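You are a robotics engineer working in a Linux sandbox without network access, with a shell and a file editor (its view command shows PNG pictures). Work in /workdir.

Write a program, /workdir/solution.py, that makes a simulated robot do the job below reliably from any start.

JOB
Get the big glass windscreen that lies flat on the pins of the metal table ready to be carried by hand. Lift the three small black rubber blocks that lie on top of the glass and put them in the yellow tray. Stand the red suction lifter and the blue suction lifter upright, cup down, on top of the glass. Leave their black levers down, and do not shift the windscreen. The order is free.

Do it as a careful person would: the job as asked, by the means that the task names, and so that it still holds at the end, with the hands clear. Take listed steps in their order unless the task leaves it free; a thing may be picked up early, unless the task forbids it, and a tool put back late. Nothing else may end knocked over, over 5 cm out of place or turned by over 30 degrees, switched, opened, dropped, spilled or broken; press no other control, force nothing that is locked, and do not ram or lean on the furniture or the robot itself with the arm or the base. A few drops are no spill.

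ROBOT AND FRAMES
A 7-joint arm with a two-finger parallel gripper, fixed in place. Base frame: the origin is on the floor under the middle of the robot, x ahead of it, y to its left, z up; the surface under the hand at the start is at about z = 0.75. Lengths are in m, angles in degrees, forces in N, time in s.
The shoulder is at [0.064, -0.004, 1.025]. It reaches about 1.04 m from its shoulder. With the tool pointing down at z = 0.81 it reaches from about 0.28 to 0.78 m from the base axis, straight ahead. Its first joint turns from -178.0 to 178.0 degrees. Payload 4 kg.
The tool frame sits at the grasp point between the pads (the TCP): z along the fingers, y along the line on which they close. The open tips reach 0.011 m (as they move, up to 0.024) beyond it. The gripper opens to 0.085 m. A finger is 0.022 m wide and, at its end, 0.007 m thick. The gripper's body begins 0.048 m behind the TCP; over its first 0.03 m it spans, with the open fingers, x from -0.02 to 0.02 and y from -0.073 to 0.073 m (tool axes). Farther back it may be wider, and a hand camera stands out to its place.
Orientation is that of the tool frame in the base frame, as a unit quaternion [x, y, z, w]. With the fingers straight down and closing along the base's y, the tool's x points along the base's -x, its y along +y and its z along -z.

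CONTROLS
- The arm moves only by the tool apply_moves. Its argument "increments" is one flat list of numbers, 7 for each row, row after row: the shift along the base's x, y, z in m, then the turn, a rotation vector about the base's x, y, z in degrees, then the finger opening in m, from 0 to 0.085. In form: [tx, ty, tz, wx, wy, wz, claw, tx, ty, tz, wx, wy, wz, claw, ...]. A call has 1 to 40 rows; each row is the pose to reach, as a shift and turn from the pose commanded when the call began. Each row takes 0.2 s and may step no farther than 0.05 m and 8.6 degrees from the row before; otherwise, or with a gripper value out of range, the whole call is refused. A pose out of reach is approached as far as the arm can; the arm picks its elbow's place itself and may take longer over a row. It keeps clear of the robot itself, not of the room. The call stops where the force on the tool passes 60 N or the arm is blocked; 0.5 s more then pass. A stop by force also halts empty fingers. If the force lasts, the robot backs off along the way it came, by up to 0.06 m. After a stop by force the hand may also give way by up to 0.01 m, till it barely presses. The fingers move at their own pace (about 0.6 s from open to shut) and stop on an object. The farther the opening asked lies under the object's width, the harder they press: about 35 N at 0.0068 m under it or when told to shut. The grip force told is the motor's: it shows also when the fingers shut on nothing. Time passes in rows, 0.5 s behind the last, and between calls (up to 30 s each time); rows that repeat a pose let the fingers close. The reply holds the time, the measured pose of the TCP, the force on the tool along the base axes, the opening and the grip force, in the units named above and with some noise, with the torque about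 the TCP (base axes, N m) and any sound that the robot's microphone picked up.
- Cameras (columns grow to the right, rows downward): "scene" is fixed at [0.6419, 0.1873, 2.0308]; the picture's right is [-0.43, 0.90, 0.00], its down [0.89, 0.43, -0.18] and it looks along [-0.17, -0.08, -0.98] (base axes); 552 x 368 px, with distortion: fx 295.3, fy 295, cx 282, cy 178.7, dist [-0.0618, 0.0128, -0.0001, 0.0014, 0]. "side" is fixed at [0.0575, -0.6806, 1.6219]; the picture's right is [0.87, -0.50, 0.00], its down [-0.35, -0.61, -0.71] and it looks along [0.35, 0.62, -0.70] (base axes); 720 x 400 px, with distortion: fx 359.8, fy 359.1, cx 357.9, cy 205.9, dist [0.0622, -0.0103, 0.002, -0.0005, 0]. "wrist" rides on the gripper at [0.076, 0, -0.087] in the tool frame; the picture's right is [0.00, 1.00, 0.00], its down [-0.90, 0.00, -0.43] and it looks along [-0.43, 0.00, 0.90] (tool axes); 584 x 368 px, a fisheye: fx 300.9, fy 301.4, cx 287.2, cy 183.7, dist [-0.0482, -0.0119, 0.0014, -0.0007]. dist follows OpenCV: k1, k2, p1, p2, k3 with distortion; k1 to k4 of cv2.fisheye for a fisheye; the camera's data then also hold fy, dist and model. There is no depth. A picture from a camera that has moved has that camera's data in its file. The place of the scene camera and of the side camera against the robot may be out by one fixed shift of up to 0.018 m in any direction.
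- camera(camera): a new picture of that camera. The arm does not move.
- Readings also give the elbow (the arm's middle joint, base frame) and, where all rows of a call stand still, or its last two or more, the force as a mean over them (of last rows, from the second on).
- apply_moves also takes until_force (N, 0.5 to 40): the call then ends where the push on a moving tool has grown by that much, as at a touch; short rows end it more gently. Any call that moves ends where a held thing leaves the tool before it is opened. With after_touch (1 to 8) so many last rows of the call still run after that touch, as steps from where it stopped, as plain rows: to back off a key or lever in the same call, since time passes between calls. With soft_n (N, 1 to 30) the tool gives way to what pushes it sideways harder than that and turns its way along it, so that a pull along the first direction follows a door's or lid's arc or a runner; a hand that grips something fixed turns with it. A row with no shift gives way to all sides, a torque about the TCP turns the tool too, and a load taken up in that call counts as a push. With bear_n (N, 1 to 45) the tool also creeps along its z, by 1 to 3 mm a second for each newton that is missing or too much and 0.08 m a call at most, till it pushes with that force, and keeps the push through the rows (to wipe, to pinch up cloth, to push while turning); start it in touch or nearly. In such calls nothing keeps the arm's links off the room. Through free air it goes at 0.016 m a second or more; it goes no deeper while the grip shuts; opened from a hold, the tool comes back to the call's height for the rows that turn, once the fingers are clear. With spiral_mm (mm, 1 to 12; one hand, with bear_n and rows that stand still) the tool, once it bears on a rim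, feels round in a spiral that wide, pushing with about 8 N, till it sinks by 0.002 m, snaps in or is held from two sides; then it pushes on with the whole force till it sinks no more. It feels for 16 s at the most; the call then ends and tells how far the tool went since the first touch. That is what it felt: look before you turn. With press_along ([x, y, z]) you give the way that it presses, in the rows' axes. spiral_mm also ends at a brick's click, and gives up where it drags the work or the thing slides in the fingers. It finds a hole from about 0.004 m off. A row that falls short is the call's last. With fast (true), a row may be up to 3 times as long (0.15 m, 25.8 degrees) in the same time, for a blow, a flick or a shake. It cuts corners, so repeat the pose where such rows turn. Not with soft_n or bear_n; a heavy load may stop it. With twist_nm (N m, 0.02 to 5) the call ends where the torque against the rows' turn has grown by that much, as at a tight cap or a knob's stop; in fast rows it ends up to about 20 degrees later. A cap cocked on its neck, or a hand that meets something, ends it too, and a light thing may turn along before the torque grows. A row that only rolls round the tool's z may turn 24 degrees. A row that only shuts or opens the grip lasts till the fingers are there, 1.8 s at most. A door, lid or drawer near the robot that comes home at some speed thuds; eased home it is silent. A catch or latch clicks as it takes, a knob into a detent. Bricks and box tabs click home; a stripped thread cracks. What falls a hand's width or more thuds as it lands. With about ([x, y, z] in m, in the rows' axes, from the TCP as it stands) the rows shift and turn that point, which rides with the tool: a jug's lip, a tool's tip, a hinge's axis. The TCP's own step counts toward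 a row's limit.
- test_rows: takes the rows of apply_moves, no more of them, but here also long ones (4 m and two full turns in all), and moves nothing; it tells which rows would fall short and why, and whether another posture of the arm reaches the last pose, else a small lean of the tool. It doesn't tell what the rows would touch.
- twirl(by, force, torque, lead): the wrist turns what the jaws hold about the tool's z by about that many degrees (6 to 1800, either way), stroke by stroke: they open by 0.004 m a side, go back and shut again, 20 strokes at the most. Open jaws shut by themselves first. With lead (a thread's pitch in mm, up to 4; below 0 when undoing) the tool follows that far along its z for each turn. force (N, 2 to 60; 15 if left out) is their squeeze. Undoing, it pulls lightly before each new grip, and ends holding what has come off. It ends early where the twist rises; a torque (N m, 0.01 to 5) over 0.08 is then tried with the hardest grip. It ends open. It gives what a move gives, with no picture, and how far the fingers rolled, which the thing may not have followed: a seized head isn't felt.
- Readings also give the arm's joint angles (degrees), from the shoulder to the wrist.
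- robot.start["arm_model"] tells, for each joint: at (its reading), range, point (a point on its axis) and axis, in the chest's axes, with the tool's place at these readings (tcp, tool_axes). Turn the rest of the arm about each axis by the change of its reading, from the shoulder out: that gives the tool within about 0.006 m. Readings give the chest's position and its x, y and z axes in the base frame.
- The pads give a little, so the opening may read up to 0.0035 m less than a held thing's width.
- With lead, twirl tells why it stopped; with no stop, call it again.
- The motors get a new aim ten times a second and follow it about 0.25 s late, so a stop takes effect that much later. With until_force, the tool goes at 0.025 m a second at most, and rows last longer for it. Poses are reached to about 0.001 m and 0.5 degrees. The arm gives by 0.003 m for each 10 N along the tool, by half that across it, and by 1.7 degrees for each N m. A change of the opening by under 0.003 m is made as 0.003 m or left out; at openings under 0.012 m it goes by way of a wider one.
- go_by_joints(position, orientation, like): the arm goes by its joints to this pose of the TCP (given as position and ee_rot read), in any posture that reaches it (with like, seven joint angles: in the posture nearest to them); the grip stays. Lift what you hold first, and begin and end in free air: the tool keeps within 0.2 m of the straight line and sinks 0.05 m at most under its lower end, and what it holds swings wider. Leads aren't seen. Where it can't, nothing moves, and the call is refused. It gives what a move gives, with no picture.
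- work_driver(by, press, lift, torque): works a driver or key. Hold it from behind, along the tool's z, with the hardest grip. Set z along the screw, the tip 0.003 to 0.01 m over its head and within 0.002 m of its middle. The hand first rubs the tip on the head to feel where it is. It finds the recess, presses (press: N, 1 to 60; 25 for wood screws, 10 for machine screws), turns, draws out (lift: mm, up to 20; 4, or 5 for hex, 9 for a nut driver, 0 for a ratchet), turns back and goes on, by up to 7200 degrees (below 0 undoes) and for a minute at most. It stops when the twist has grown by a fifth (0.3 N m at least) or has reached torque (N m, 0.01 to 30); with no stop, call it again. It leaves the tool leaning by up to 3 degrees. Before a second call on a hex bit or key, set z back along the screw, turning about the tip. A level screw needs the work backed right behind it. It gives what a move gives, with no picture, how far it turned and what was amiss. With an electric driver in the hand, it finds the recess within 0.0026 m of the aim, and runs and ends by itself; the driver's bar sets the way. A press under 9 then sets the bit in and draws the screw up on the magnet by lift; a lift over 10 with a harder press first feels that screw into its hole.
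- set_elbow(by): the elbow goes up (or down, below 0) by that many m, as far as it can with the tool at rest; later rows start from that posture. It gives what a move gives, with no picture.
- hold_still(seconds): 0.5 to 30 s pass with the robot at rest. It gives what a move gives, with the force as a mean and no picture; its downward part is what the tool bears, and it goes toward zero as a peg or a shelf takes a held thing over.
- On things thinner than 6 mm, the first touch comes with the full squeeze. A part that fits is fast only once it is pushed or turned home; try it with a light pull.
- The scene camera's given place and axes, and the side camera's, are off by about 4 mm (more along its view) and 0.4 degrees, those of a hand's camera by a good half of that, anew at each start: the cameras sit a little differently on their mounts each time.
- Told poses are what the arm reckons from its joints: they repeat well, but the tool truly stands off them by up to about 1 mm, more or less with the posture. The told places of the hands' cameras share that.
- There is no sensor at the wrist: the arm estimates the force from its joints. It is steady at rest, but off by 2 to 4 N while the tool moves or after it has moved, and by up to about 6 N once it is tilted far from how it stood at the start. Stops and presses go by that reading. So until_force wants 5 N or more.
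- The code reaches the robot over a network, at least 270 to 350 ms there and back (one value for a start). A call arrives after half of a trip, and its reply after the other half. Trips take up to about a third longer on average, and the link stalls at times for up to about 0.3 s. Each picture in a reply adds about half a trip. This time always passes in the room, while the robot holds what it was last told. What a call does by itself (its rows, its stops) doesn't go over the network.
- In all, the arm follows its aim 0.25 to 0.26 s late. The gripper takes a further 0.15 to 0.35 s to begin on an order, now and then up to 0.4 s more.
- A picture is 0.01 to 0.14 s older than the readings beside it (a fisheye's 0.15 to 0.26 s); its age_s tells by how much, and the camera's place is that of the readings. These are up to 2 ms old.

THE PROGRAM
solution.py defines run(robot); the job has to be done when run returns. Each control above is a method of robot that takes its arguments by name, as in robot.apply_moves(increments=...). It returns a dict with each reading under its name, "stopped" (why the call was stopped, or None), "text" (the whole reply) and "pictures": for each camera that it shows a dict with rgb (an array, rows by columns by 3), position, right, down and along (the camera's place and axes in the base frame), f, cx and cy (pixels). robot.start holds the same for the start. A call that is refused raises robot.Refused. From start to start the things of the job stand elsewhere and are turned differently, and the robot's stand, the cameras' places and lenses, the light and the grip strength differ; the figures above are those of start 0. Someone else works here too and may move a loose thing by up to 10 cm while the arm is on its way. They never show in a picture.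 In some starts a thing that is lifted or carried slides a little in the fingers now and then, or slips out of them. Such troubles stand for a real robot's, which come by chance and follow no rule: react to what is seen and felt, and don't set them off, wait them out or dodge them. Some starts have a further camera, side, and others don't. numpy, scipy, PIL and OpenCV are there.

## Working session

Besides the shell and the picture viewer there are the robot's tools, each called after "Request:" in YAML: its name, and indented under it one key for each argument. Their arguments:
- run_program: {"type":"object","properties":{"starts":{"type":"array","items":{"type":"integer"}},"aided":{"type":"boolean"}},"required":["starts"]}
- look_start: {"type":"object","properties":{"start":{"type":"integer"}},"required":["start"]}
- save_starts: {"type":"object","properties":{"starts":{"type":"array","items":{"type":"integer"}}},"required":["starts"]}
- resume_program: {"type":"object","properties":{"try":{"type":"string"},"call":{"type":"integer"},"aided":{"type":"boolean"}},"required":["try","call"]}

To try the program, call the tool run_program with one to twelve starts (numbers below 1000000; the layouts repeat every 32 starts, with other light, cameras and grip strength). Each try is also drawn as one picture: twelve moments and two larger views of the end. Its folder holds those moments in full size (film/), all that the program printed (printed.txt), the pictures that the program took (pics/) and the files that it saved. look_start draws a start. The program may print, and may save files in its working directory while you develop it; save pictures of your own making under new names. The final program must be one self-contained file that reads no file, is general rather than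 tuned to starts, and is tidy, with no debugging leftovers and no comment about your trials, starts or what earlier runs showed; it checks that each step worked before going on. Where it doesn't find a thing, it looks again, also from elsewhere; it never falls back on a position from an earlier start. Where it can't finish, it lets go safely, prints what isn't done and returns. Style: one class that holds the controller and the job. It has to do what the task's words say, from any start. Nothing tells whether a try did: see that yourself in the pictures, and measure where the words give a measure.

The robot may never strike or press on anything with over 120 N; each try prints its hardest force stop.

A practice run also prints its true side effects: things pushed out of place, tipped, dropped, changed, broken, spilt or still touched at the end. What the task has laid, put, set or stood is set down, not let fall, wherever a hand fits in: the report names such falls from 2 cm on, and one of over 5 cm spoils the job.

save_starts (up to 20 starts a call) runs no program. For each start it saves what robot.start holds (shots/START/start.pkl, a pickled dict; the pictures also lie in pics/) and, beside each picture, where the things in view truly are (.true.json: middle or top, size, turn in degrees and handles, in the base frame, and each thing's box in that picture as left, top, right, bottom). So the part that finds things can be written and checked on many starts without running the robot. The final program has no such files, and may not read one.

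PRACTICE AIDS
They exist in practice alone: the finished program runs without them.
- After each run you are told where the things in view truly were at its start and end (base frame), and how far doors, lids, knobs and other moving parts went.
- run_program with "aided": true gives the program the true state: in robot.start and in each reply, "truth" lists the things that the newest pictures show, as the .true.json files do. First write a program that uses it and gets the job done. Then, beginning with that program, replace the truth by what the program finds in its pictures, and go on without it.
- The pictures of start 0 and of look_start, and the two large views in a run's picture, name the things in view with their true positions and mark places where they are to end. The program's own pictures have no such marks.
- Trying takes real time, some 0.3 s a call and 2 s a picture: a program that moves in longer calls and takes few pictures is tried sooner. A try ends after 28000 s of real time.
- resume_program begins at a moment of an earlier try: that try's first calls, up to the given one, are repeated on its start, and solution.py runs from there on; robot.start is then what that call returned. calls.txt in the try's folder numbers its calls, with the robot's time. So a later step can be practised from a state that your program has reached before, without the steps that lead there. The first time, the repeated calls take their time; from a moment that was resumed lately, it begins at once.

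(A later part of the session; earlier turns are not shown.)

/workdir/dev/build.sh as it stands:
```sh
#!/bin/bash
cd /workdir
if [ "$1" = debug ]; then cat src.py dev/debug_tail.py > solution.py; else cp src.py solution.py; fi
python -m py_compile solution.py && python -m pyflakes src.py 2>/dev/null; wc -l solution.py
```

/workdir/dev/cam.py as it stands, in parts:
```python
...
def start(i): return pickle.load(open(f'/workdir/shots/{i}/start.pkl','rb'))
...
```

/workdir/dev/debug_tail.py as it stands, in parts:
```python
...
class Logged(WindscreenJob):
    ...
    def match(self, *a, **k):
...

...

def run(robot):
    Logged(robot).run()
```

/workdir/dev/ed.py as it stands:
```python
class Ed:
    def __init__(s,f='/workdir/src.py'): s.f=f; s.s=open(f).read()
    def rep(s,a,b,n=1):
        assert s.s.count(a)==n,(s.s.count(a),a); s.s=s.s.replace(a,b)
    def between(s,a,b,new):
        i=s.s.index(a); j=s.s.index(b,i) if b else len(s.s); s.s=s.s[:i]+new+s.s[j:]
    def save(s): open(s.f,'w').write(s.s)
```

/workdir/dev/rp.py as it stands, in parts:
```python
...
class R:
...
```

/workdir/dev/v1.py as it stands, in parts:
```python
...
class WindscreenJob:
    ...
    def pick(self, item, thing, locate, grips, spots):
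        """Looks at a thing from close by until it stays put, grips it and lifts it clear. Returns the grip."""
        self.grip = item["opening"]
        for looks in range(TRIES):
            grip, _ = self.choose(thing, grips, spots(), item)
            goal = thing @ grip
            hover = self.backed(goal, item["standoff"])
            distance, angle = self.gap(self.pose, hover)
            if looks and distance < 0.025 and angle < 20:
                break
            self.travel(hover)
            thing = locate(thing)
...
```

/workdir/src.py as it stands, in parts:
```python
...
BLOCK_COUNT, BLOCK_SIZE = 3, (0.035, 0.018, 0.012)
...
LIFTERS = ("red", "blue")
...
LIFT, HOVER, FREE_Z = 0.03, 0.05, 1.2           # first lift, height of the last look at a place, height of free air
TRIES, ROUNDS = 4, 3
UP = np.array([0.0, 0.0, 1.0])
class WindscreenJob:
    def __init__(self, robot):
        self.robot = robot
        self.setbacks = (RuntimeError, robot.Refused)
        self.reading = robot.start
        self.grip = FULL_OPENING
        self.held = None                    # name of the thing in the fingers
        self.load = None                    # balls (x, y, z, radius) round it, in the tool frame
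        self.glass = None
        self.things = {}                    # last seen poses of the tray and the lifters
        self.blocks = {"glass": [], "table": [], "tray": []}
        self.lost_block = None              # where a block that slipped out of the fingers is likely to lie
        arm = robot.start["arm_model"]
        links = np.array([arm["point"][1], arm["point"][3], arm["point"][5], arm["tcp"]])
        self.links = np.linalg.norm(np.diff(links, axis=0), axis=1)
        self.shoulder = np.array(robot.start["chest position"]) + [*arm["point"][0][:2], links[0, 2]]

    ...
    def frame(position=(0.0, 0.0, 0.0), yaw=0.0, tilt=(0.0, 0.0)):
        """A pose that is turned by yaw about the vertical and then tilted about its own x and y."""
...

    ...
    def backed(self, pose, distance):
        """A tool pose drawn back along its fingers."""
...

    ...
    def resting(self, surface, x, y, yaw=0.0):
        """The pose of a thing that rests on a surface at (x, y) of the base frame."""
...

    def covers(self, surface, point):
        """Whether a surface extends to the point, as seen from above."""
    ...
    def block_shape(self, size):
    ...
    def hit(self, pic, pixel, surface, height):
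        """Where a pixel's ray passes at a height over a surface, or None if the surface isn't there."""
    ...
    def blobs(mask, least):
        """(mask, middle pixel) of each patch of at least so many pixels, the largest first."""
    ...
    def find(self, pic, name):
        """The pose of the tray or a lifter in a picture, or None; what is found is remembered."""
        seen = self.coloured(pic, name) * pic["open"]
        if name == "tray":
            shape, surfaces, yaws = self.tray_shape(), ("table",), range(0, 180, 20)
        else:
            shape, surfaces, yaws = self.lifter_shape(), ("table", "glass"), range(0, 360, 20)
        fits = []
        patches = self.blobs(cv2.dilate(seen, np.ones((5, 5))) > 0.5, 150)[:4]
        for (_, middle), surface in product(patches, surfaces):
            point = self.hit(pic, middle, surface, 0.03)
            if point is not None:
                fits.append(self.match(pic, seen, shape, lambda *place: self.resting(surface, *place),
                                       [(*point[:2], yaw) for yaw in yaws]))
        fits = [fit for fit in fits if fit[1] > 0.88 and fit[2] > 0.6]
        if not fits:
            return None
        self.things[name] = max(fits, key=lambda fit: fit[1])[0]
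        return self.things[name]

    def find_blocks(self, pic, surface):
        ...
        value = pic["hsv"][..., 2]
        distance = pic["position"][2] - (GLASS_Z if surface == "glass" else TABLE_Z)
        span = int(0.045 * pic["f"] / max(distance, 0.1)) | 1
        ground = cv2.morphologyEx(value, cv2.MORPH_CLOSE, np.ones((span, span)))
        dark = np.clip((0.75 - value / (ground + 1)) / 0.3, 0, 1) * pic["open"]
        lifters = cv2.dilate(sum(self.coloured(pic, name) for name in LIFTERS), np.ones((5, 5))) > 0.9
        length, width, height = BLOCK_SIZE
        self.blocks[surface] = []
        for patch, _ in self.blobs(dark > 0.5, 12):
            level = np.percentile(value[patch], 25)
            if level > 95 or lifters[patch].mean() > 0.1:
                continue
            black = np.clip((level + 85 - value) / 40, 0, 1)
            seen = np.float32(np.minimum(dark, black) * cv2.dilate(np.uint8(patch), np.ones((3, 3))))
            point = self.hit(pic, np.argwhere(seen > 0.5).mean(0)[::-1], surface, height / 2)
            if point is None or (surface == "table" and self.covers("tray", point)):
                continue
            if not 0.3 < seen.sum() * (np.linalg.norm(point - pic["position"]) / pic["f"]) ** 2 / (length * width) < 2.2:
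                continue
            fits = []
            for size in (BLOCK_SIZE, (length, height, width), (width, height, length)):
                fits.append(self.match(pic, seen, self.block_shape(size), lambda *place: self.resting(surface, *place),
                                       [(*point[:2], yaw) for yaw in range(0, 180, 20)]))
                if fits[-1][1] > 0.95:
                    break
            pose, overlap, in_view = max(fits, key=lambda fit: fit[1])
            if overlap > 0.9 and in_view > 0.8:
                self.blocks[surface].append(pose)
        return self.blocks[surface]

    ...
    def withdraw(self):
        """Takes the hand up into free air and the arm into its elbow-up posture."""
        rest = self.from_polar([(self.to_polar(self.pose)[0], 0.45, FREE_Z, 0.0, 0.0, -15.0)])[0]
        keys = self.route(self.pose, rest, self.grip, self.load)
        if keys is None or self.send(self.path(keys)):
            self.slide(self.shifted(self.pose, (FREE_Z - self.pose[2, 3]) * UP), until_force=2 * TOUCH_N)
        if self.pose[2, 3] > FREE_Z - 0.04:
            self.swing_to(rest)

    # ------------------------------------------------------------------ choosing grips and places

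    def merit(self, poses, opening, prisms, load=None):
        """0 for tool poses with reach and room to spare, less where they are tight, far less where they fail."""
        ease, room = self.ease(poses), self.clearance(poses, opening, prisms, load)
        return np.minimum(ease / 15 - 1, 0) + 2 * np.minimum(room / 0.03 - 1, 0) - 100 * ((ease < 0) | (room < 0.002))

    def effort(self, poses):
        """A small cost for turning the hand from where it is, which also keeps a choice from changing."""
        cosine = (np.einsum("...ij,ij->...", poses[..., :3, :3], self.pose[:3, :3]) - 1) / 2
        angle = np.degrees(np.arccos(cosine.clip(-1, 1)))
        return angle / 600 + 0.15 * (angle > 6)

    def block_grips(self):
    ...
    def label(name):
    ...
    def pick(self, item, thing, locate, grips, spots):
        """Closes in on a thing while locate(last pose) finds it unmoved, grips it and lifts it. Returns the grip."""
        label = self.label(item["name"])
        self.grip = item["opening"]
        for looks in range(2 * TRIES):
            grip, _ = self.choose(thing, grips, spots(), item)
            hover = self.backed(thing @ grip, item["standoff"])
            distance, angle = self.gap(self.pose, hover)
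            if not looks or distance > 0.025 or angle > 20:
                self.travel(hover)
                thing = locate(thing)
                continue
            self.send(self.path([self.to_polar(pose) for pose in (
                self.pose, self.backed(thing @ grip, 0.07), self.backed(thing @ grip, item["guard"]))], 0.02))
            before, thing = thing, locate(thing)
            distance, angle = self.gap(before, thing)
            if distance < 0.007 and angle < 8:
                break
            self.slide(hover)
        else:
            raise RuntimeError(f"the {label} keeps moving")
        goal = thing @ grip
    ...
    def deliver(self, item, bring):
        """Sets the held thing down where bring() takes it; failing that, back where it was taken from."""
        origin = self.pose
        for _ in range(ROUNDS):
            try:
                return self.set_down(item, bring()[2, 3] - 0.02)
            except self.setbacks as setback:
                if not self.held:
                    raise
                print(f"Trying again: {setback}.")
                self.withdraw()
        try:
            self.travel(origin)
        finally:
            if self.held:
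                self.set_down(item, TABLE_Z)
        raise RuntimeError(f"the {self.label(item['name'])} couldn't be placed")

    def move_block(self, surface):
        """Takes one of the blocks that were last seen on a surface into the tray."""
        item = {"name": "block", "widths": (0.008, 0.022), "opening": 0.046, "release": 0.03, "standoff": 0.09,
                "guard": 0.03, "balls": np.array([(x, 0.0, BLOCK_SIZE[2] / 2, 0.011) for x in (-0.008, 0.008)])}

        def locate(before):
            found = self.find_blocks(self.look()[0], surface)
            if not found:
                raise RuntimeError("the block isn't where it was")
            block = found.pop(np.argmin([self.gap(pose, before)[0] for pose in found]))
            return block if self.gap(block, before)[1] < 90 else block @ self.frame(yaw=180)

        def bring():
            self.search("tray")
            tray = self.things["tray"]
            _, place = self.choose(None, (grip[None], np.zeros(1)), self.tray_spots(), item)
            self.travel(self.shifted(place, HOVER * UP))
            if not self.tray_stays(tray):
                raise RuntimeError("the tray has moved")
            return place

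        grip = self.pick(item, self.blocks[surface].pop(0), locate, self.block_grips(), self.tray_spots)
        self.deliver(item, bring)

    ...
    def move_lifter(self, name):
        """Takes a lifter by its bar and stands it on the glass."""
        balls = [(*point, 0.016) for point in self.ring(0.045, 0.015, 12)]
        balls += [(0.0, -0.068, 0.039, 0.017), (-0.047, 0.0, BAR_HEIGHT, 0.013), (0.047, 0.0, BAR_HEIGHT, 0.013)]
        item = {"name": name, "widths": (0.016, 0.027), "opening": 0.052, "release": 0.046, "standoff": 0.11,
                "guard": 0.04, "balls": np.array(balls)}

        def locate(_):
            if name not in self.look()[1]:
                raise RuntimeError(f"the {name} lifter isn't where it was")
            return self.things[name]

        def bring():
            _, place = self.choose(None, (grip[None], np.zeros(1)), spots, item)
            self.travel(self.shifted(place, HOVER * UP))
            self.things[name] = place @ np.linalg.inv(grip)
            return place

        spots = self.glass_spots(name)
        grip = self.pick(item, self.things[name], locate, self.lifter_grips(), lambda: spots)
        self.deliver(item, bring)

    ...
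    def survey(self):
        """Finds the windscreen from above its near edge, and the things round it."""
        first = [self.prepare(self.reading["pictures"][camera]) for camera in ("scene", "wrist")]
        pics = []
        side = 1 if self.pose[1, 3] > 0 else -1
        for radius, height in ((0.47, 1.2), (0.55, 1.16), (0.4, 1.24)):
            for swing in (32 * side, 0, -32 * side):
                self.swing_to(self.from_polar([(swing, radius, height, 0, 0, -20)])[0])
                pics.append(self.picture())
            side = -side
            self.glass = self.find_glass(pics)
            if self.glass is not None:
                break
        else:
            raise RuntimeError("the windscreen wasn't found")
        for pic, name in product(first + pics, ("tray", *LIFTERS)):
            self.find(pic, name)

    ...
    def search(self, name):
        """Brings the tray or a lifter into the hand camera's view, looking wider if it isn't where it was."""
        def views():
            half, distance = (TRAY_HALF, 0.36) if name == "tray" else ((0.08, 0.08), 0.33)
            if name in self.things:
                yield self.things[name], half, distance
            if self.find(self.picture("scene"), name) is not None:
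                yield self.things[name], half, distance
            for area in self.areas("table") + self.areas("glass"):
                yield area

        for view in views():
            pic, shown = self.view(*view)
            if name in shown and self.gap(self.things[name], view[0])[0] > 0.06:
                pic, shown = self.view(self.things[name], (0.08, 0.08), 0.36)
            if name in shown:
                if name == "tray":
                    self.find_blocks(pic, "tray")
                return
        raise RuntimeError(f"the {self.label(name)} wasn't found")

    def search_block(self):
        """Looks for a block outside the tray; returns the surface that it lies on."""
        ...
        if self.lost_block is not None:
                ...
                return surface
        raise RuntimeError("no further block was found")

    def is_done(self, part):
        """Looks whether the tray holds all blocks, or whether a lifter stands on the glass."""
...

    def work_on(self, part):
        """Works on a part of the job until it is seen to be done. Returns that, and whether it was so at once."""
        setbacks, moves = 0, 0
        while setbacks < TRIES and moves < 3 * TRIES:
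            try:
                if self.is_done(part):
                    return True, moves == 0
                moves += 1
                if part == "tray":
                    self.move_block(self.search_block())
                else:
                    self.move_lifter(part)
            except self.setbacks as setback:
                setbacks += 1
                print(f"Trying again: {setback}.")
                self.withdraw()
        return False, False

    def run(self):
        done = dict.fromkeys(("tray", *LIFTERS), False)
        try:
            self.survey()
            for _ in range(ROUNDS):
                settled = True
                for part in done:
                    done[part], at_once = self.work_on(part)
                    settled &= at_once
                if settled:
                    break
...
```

View /tmp/g.png

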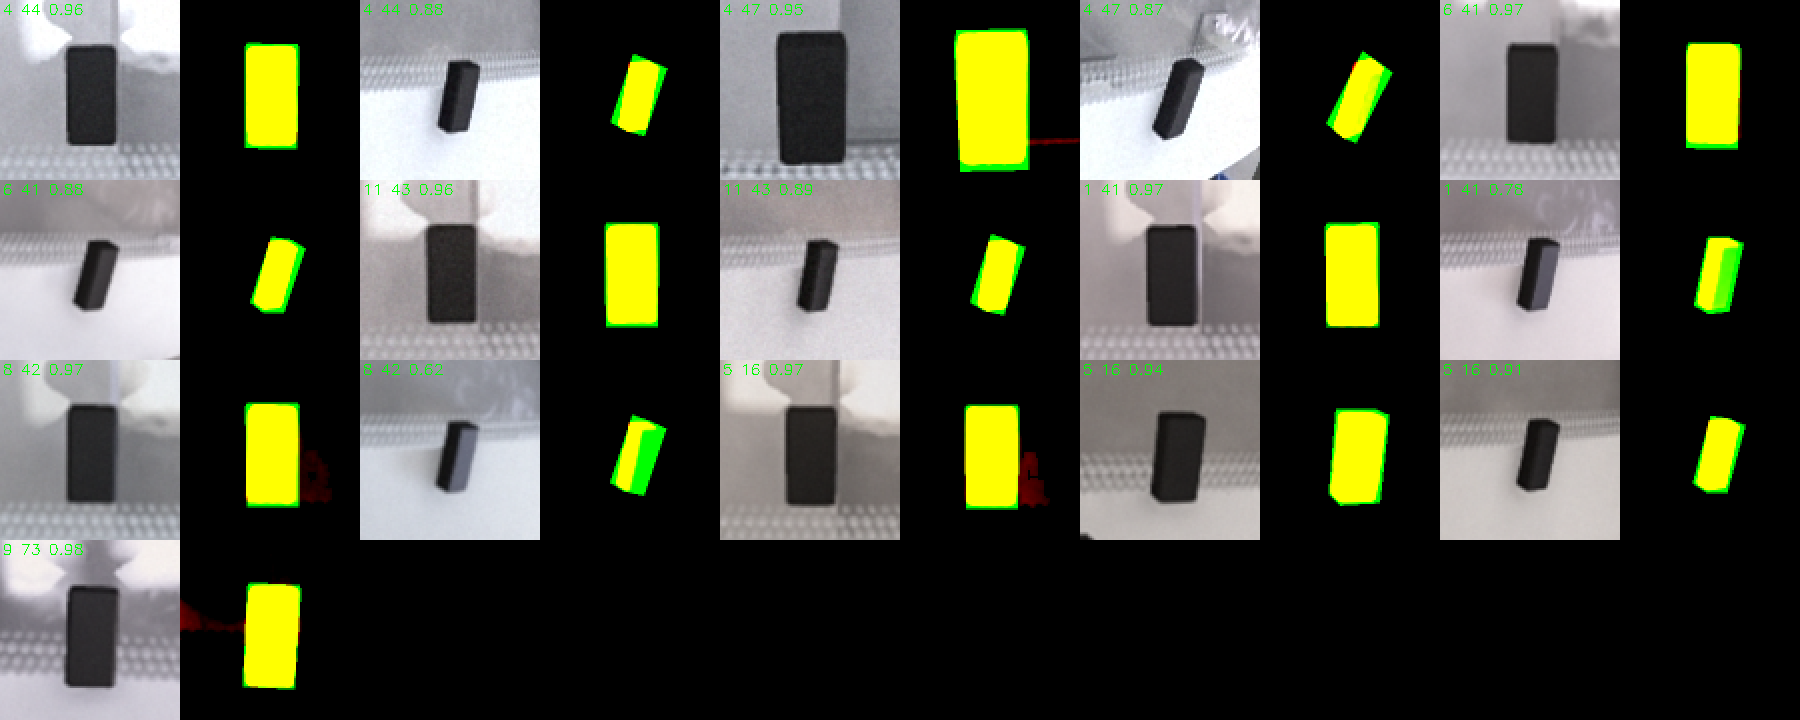

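```bash
cd /workdir && grep -n -B9 -A12 "isn't where" runs/006_start10/printed.txt | grep -v "see tray" | cut -c1-230; for d in runs/005_start[134] runs/006_start*; do echo $d $(grep -h "see red\|see blue" $d/printed.txt | wc -l) $(grep "tray stays" $d/printed.txt | awk '{printf "%.2f ", $4}'); done
```

```text
149-[142]   see red True [([0.4962, 0.5286, 0.75], 178.5, 0.971, 1.0)]
150-[142] choice red [50.41, 0.69, 0.83, -51.91, -0.0, -30.0] [22.99, 0.77, 1.06, 7.29, -1.88, -28.95]
151-[146]   at [0.4427, 0.5302, 0.9289] F [2.2, 0.4, -1.6] o 0.0524 0.1 q [58.7, 45.6, -16.1, 69.5, 45.6, 63.2, -90.9] apply_moves {} {}
153-[146]   see red True [([0.4967, 0.5281, 0.75], 179.0, 0.972, 1.0)]
154-[146] choice red [50.36, 0.69, 0.83, -51.32, -0.0, -30.0] [22.99, 0.77, 1.06, 7.29, -1.88, -28.95]
155-[148]   at [0.4779, 0.5281, 0.8693] F [0.8, 0.7, -1.3] o 0.0524 0.0 q [56.6, 50.8, -14.0, 70.3, 47.7, 56.1, -91.6] apply_moves {} {}
157-[148]   see red False [([0.496, 0.469, 0.75], -0.9, 0.851, 0.68), ([0.4961, 0.469, 0.75], -1.2, 0.851, 0.68)]
158:Trying again: the red lifter isn't where it was.
159-[153]   at [0.3386, 0.3524, 1.1999] F [1.2, 0.1, -1.0] o 0.0524 0.0 q [17.2, 12.3, -46.0, 70.0, 11.6, 86.5, -9.2] apply_moves {} {}
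160-[156]   at [0.3391, 0.3526, 1.1997] F [2.0, 0.3, -1.2] o 0.0524 0.1 q [49.2, 8.5, -2.8, 70.9, 0.6, 85.8, -0.3] go_by_joints {} {}
161-[159]   at [0.489, 0.4804, 0.9805] F [1.3, 0.1, 0.0] o 0.0524 0.1 q [42.7, 43.5, -6.1, 55.0, -1.6, 73.3, 33.9] apply_moves {} {}
163-[159]   see red True [([0.496, 0.4273, 0.75], 177.7, 0.974, 0.89)]
164-[161]   at [0.4836, 0.3819, 1.012] F [1.4, -0.5, -0.3] o 0.0524 0.0 q [35.4, 31.5, -5.9, 71.0, -2.8, 69.3, 35.3] apply_moves {} {}
166-[161]   see red True [([0.4955, 0.4279, 0.75], 177.5, 0.968, 1.0)]
167-[161] choice red [44.44, 0.61, 0.83, -46.98, -0.0, -30.0] [22.99, 0.77, 1.06, 7.29, -1.88, -28.95]
168-[166]   at [0.4417, 0.4312, 0.9296] F [2.0, 0.5, -1.7] o 0.0524 0.1 q [83.8, 36.5, 34.3, 91.5, 9.3, 41.8, -66.5] apply_moves {} {}
170-[166]   see red True [([0.4997, 0.43, 0.75], 178.0, 0.97, 1.0)]
runs/005_start1 40 0.94 0.91 0.91
runs/005_start3 42 0.92 0.91 0.89
runs/005_start4 48 0.91 0.93 0.91
runs/006_start10 72 0.97 0.97 0.92
runs/006_start11 34 0.97 0.98 0.98
runs/006_start12 35 0.99 0.98 0.99
runs/006_start5 37 0.99 0.99 0.97
runs/006_start6 41 0.97 0.98 0.95
runs/006_start7 49 0.98 0.95 0.91
runs/006_start8 37 0.98 0.96 0.97
runs/006_start9 64 0.98 0.97 0.96
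```

```bash
cd /workdir/dev && python - <<'EOF'
from ed import Ed
e=Ed()
e.between('        for patch, _ in self.blobs(dark > 0.5, 12):','            pose, overlap, in_view = max(fits, key=lambda fit: fit[1])\n            if overlap > 0.9','''        for patch, _ in self.blobs(dark > 0.5, 12):
            level = np.percentile(value[patch], 25)
            if level > 95 or lifters[patch].mean() > 0.1:
                continue
            whole = np.float32(dark * cv2.dilate(np.uint8(patch), np.ones((3, 3))))
            core = np.float32(np.minimum(whole, np.clip((level + 85 - value) / 40, 0, 1)))
            point = self.hit(pic, np.argwhere(core > 0.5).mean(0)[::-1], surface, height / 2)
            if point is None or (surface == "table" and self.covers("tray", point)):
                continue
            area = core.sum() * (np.linalg.norm(point - pic["position"]) / pic["f"]) ** 2
            if not 0.25 < area / (length * width) < 2.2:
                continue
            fits = []
            for size, seen in product((BLOCK_SIZE, (length, height, width), (width, height, length)), (whole, core)):
                fits.append(self.match(pic, seen, self.block_shape(size), lambda *place: self.resting(surface, *place),
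                                       [(*point[:2], yaw) for yaw in range(0, 180, 20)]))
                if fits[-1][1] > 0.95:
                    break
''')
e.rep("fit[1] > 0.88 and fit[2] > 0.6]","fit[1] > 0.88 and fit[2] > 0.75]")
e.rep('''"guard": 0.04, "balls"''','''"guard": 0.05, "balls"''')
e.rep('''"guard": 0.03, "balls"''','''"guard": 0.035, "balls"''')
e.rep("self.backed(thing @ grip, 0.07)","self.backed(thing @ grip, 0.075)")
e.rep('''        """A small cost for turning the hand from where it is, which also keeps a choice from changing."""
''','''        """A small cost for turning the hand, which keeps a choice from changing, and for leaning against the bias."""
''')
e.rep("        return angle / 600 + 0.15 * (angle > 6)\n","        return angle / 600 + 0.15 * (angle > 6) - poses[..., :2, 2] @ self.bias\n")
e.rep('''        arm = robot.start["arm_model"]
''','''        self.bias = np.zeros(2)             # the way the hand prefers to lean, so that a retry looks from elsewhere
        arm = robot.start["arm_model"]
''')
e.rep("(RuntimeError, robot.Refused)","(RuntimeError, LookupError, robot.Refused)")
e.rep('''raise RuntimeError(f"the {self.label(name)} wasn't found")''','''raise LookupError(f"the {self.label(name)} wasn't found")''')
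e.rep('''raise RuntimeError("no further block was found")''','''raise LookupError("no further block was found")''')
e.rep('''raise RuntimeError("the windscreen wasn't found")''','''raise LookupError("the windscreen wasn't found")''')
e.rep('''                print(f"Trying again: {setback}.")
                self.withdraw()
        try:''','''                self.recover(setback)
        try:''')
e.rep('''    # ------------------------------------------------------------------ choosing''','''    def recover(self, setback):
        """Reports a setback, gets the hand clear and makes the next try come in from another side."""
        print(f"Setback: {setback}.")
        self.bias = self.frame(yaw=137.0)[:2, :2] @ self.bias if self.bias.any() else np.array([0.0, 1.5])
        self.withdraw()

    # ------------------------------------------------------------------ choosing''')
e.between('    def work_on(','        except self.setbacks as setback:\n            print(f"Stopped','''    def work_on(self, part):
        """Works on a part of the job until it is seen to be done; returns whether it is."""
        for _ in range(TRIES):
            try:
                if self.is_done(part):
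                    return True
                if part == "tray":
                    self.move_block(self.search_block())
                else:
                    self.move_lifter(part)
                self.bias = np.zeros(2)
            except self.setbacks as setback:
                self.recover(setback)
                if isinstance(setback, LookupError):
                    break
        return False

    def run(self):
        done = dict.fromkeys(("tray", *LIFTERS), False)
        try:
            self.survey()
            for lap in range(ROUNDS):
                for part in done:
                    done[part] = self.work_on(part)
                if lap and all(done.values()):
                    break
            self.withdraw()
''')
e.rep("TRIES, ROUNDS = 4, 3","TRIES, ROUNDS = 8, 3")
e.rep("for looks in range(2 * TRIES):","for looks in range(TRIES):")
e.save()
d=Ed('/workdir/dev/debug_tail.py')
d.rep('''def run(robot):
    Logged(robot).run()
''','''def run(robot):
    import contextlib, sys, traceback
    with open("log.txt", "w") as f, contextlib.redirect_stdout(f):
        try:
            Logged(robot).run()
        except Exception:
            traceback.print_exc(file=f)
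            raise
    for line in open("log.txt"):
        if line.startswith(("Setback", "Done", "Not done", "Stopped")):
            print(line.strip()[:90])
''')
d.save()
EOF
python t6.py | cut -c1-900; ./build.sh debug
```

```text
261 [0.912 0.936 0.963] [0.0028 0.0055 0.007 ]
false []
weak [(11, 19, np.float64(0.0023), 0.928, 1.0, True), (7, 37, np.float64(0.0041), 0.921, 1.0, True), (8, 19, np.float64(0.0016), 0.914, 1.0, True), (6, 43, np.float64(0.005), 0.92, 1.0, True), (4, 19, np.float64(0.0025), 0.928, 1.0, True), (4, 47, np.float64(0.0044), 0.912, 1.0, True)]
missed [(1, 44), (2, 18), (4, 47), (5, 16), (5, 18), (6, 43), (7, 18), (8, 42), (8, 45), (9, 22), (9, 24), (11, 46)]
near false [(10, 112, np.float64(0.4332), 0.867, 0.95, False), (10, 112, np.float64(0.4332), 0.867, 0.95, False), (10, 112, np.float64(0.43), 0.864, 0.86, False), (10, 112, np.float64(0.43), 0.864, 0.86, False), (2, 5, np.float64(0.3668), 0.86, 1.0, False), (2, 5, np.float64(0.3668), 0.86, 1.0, False)]
1006 solution.py
```

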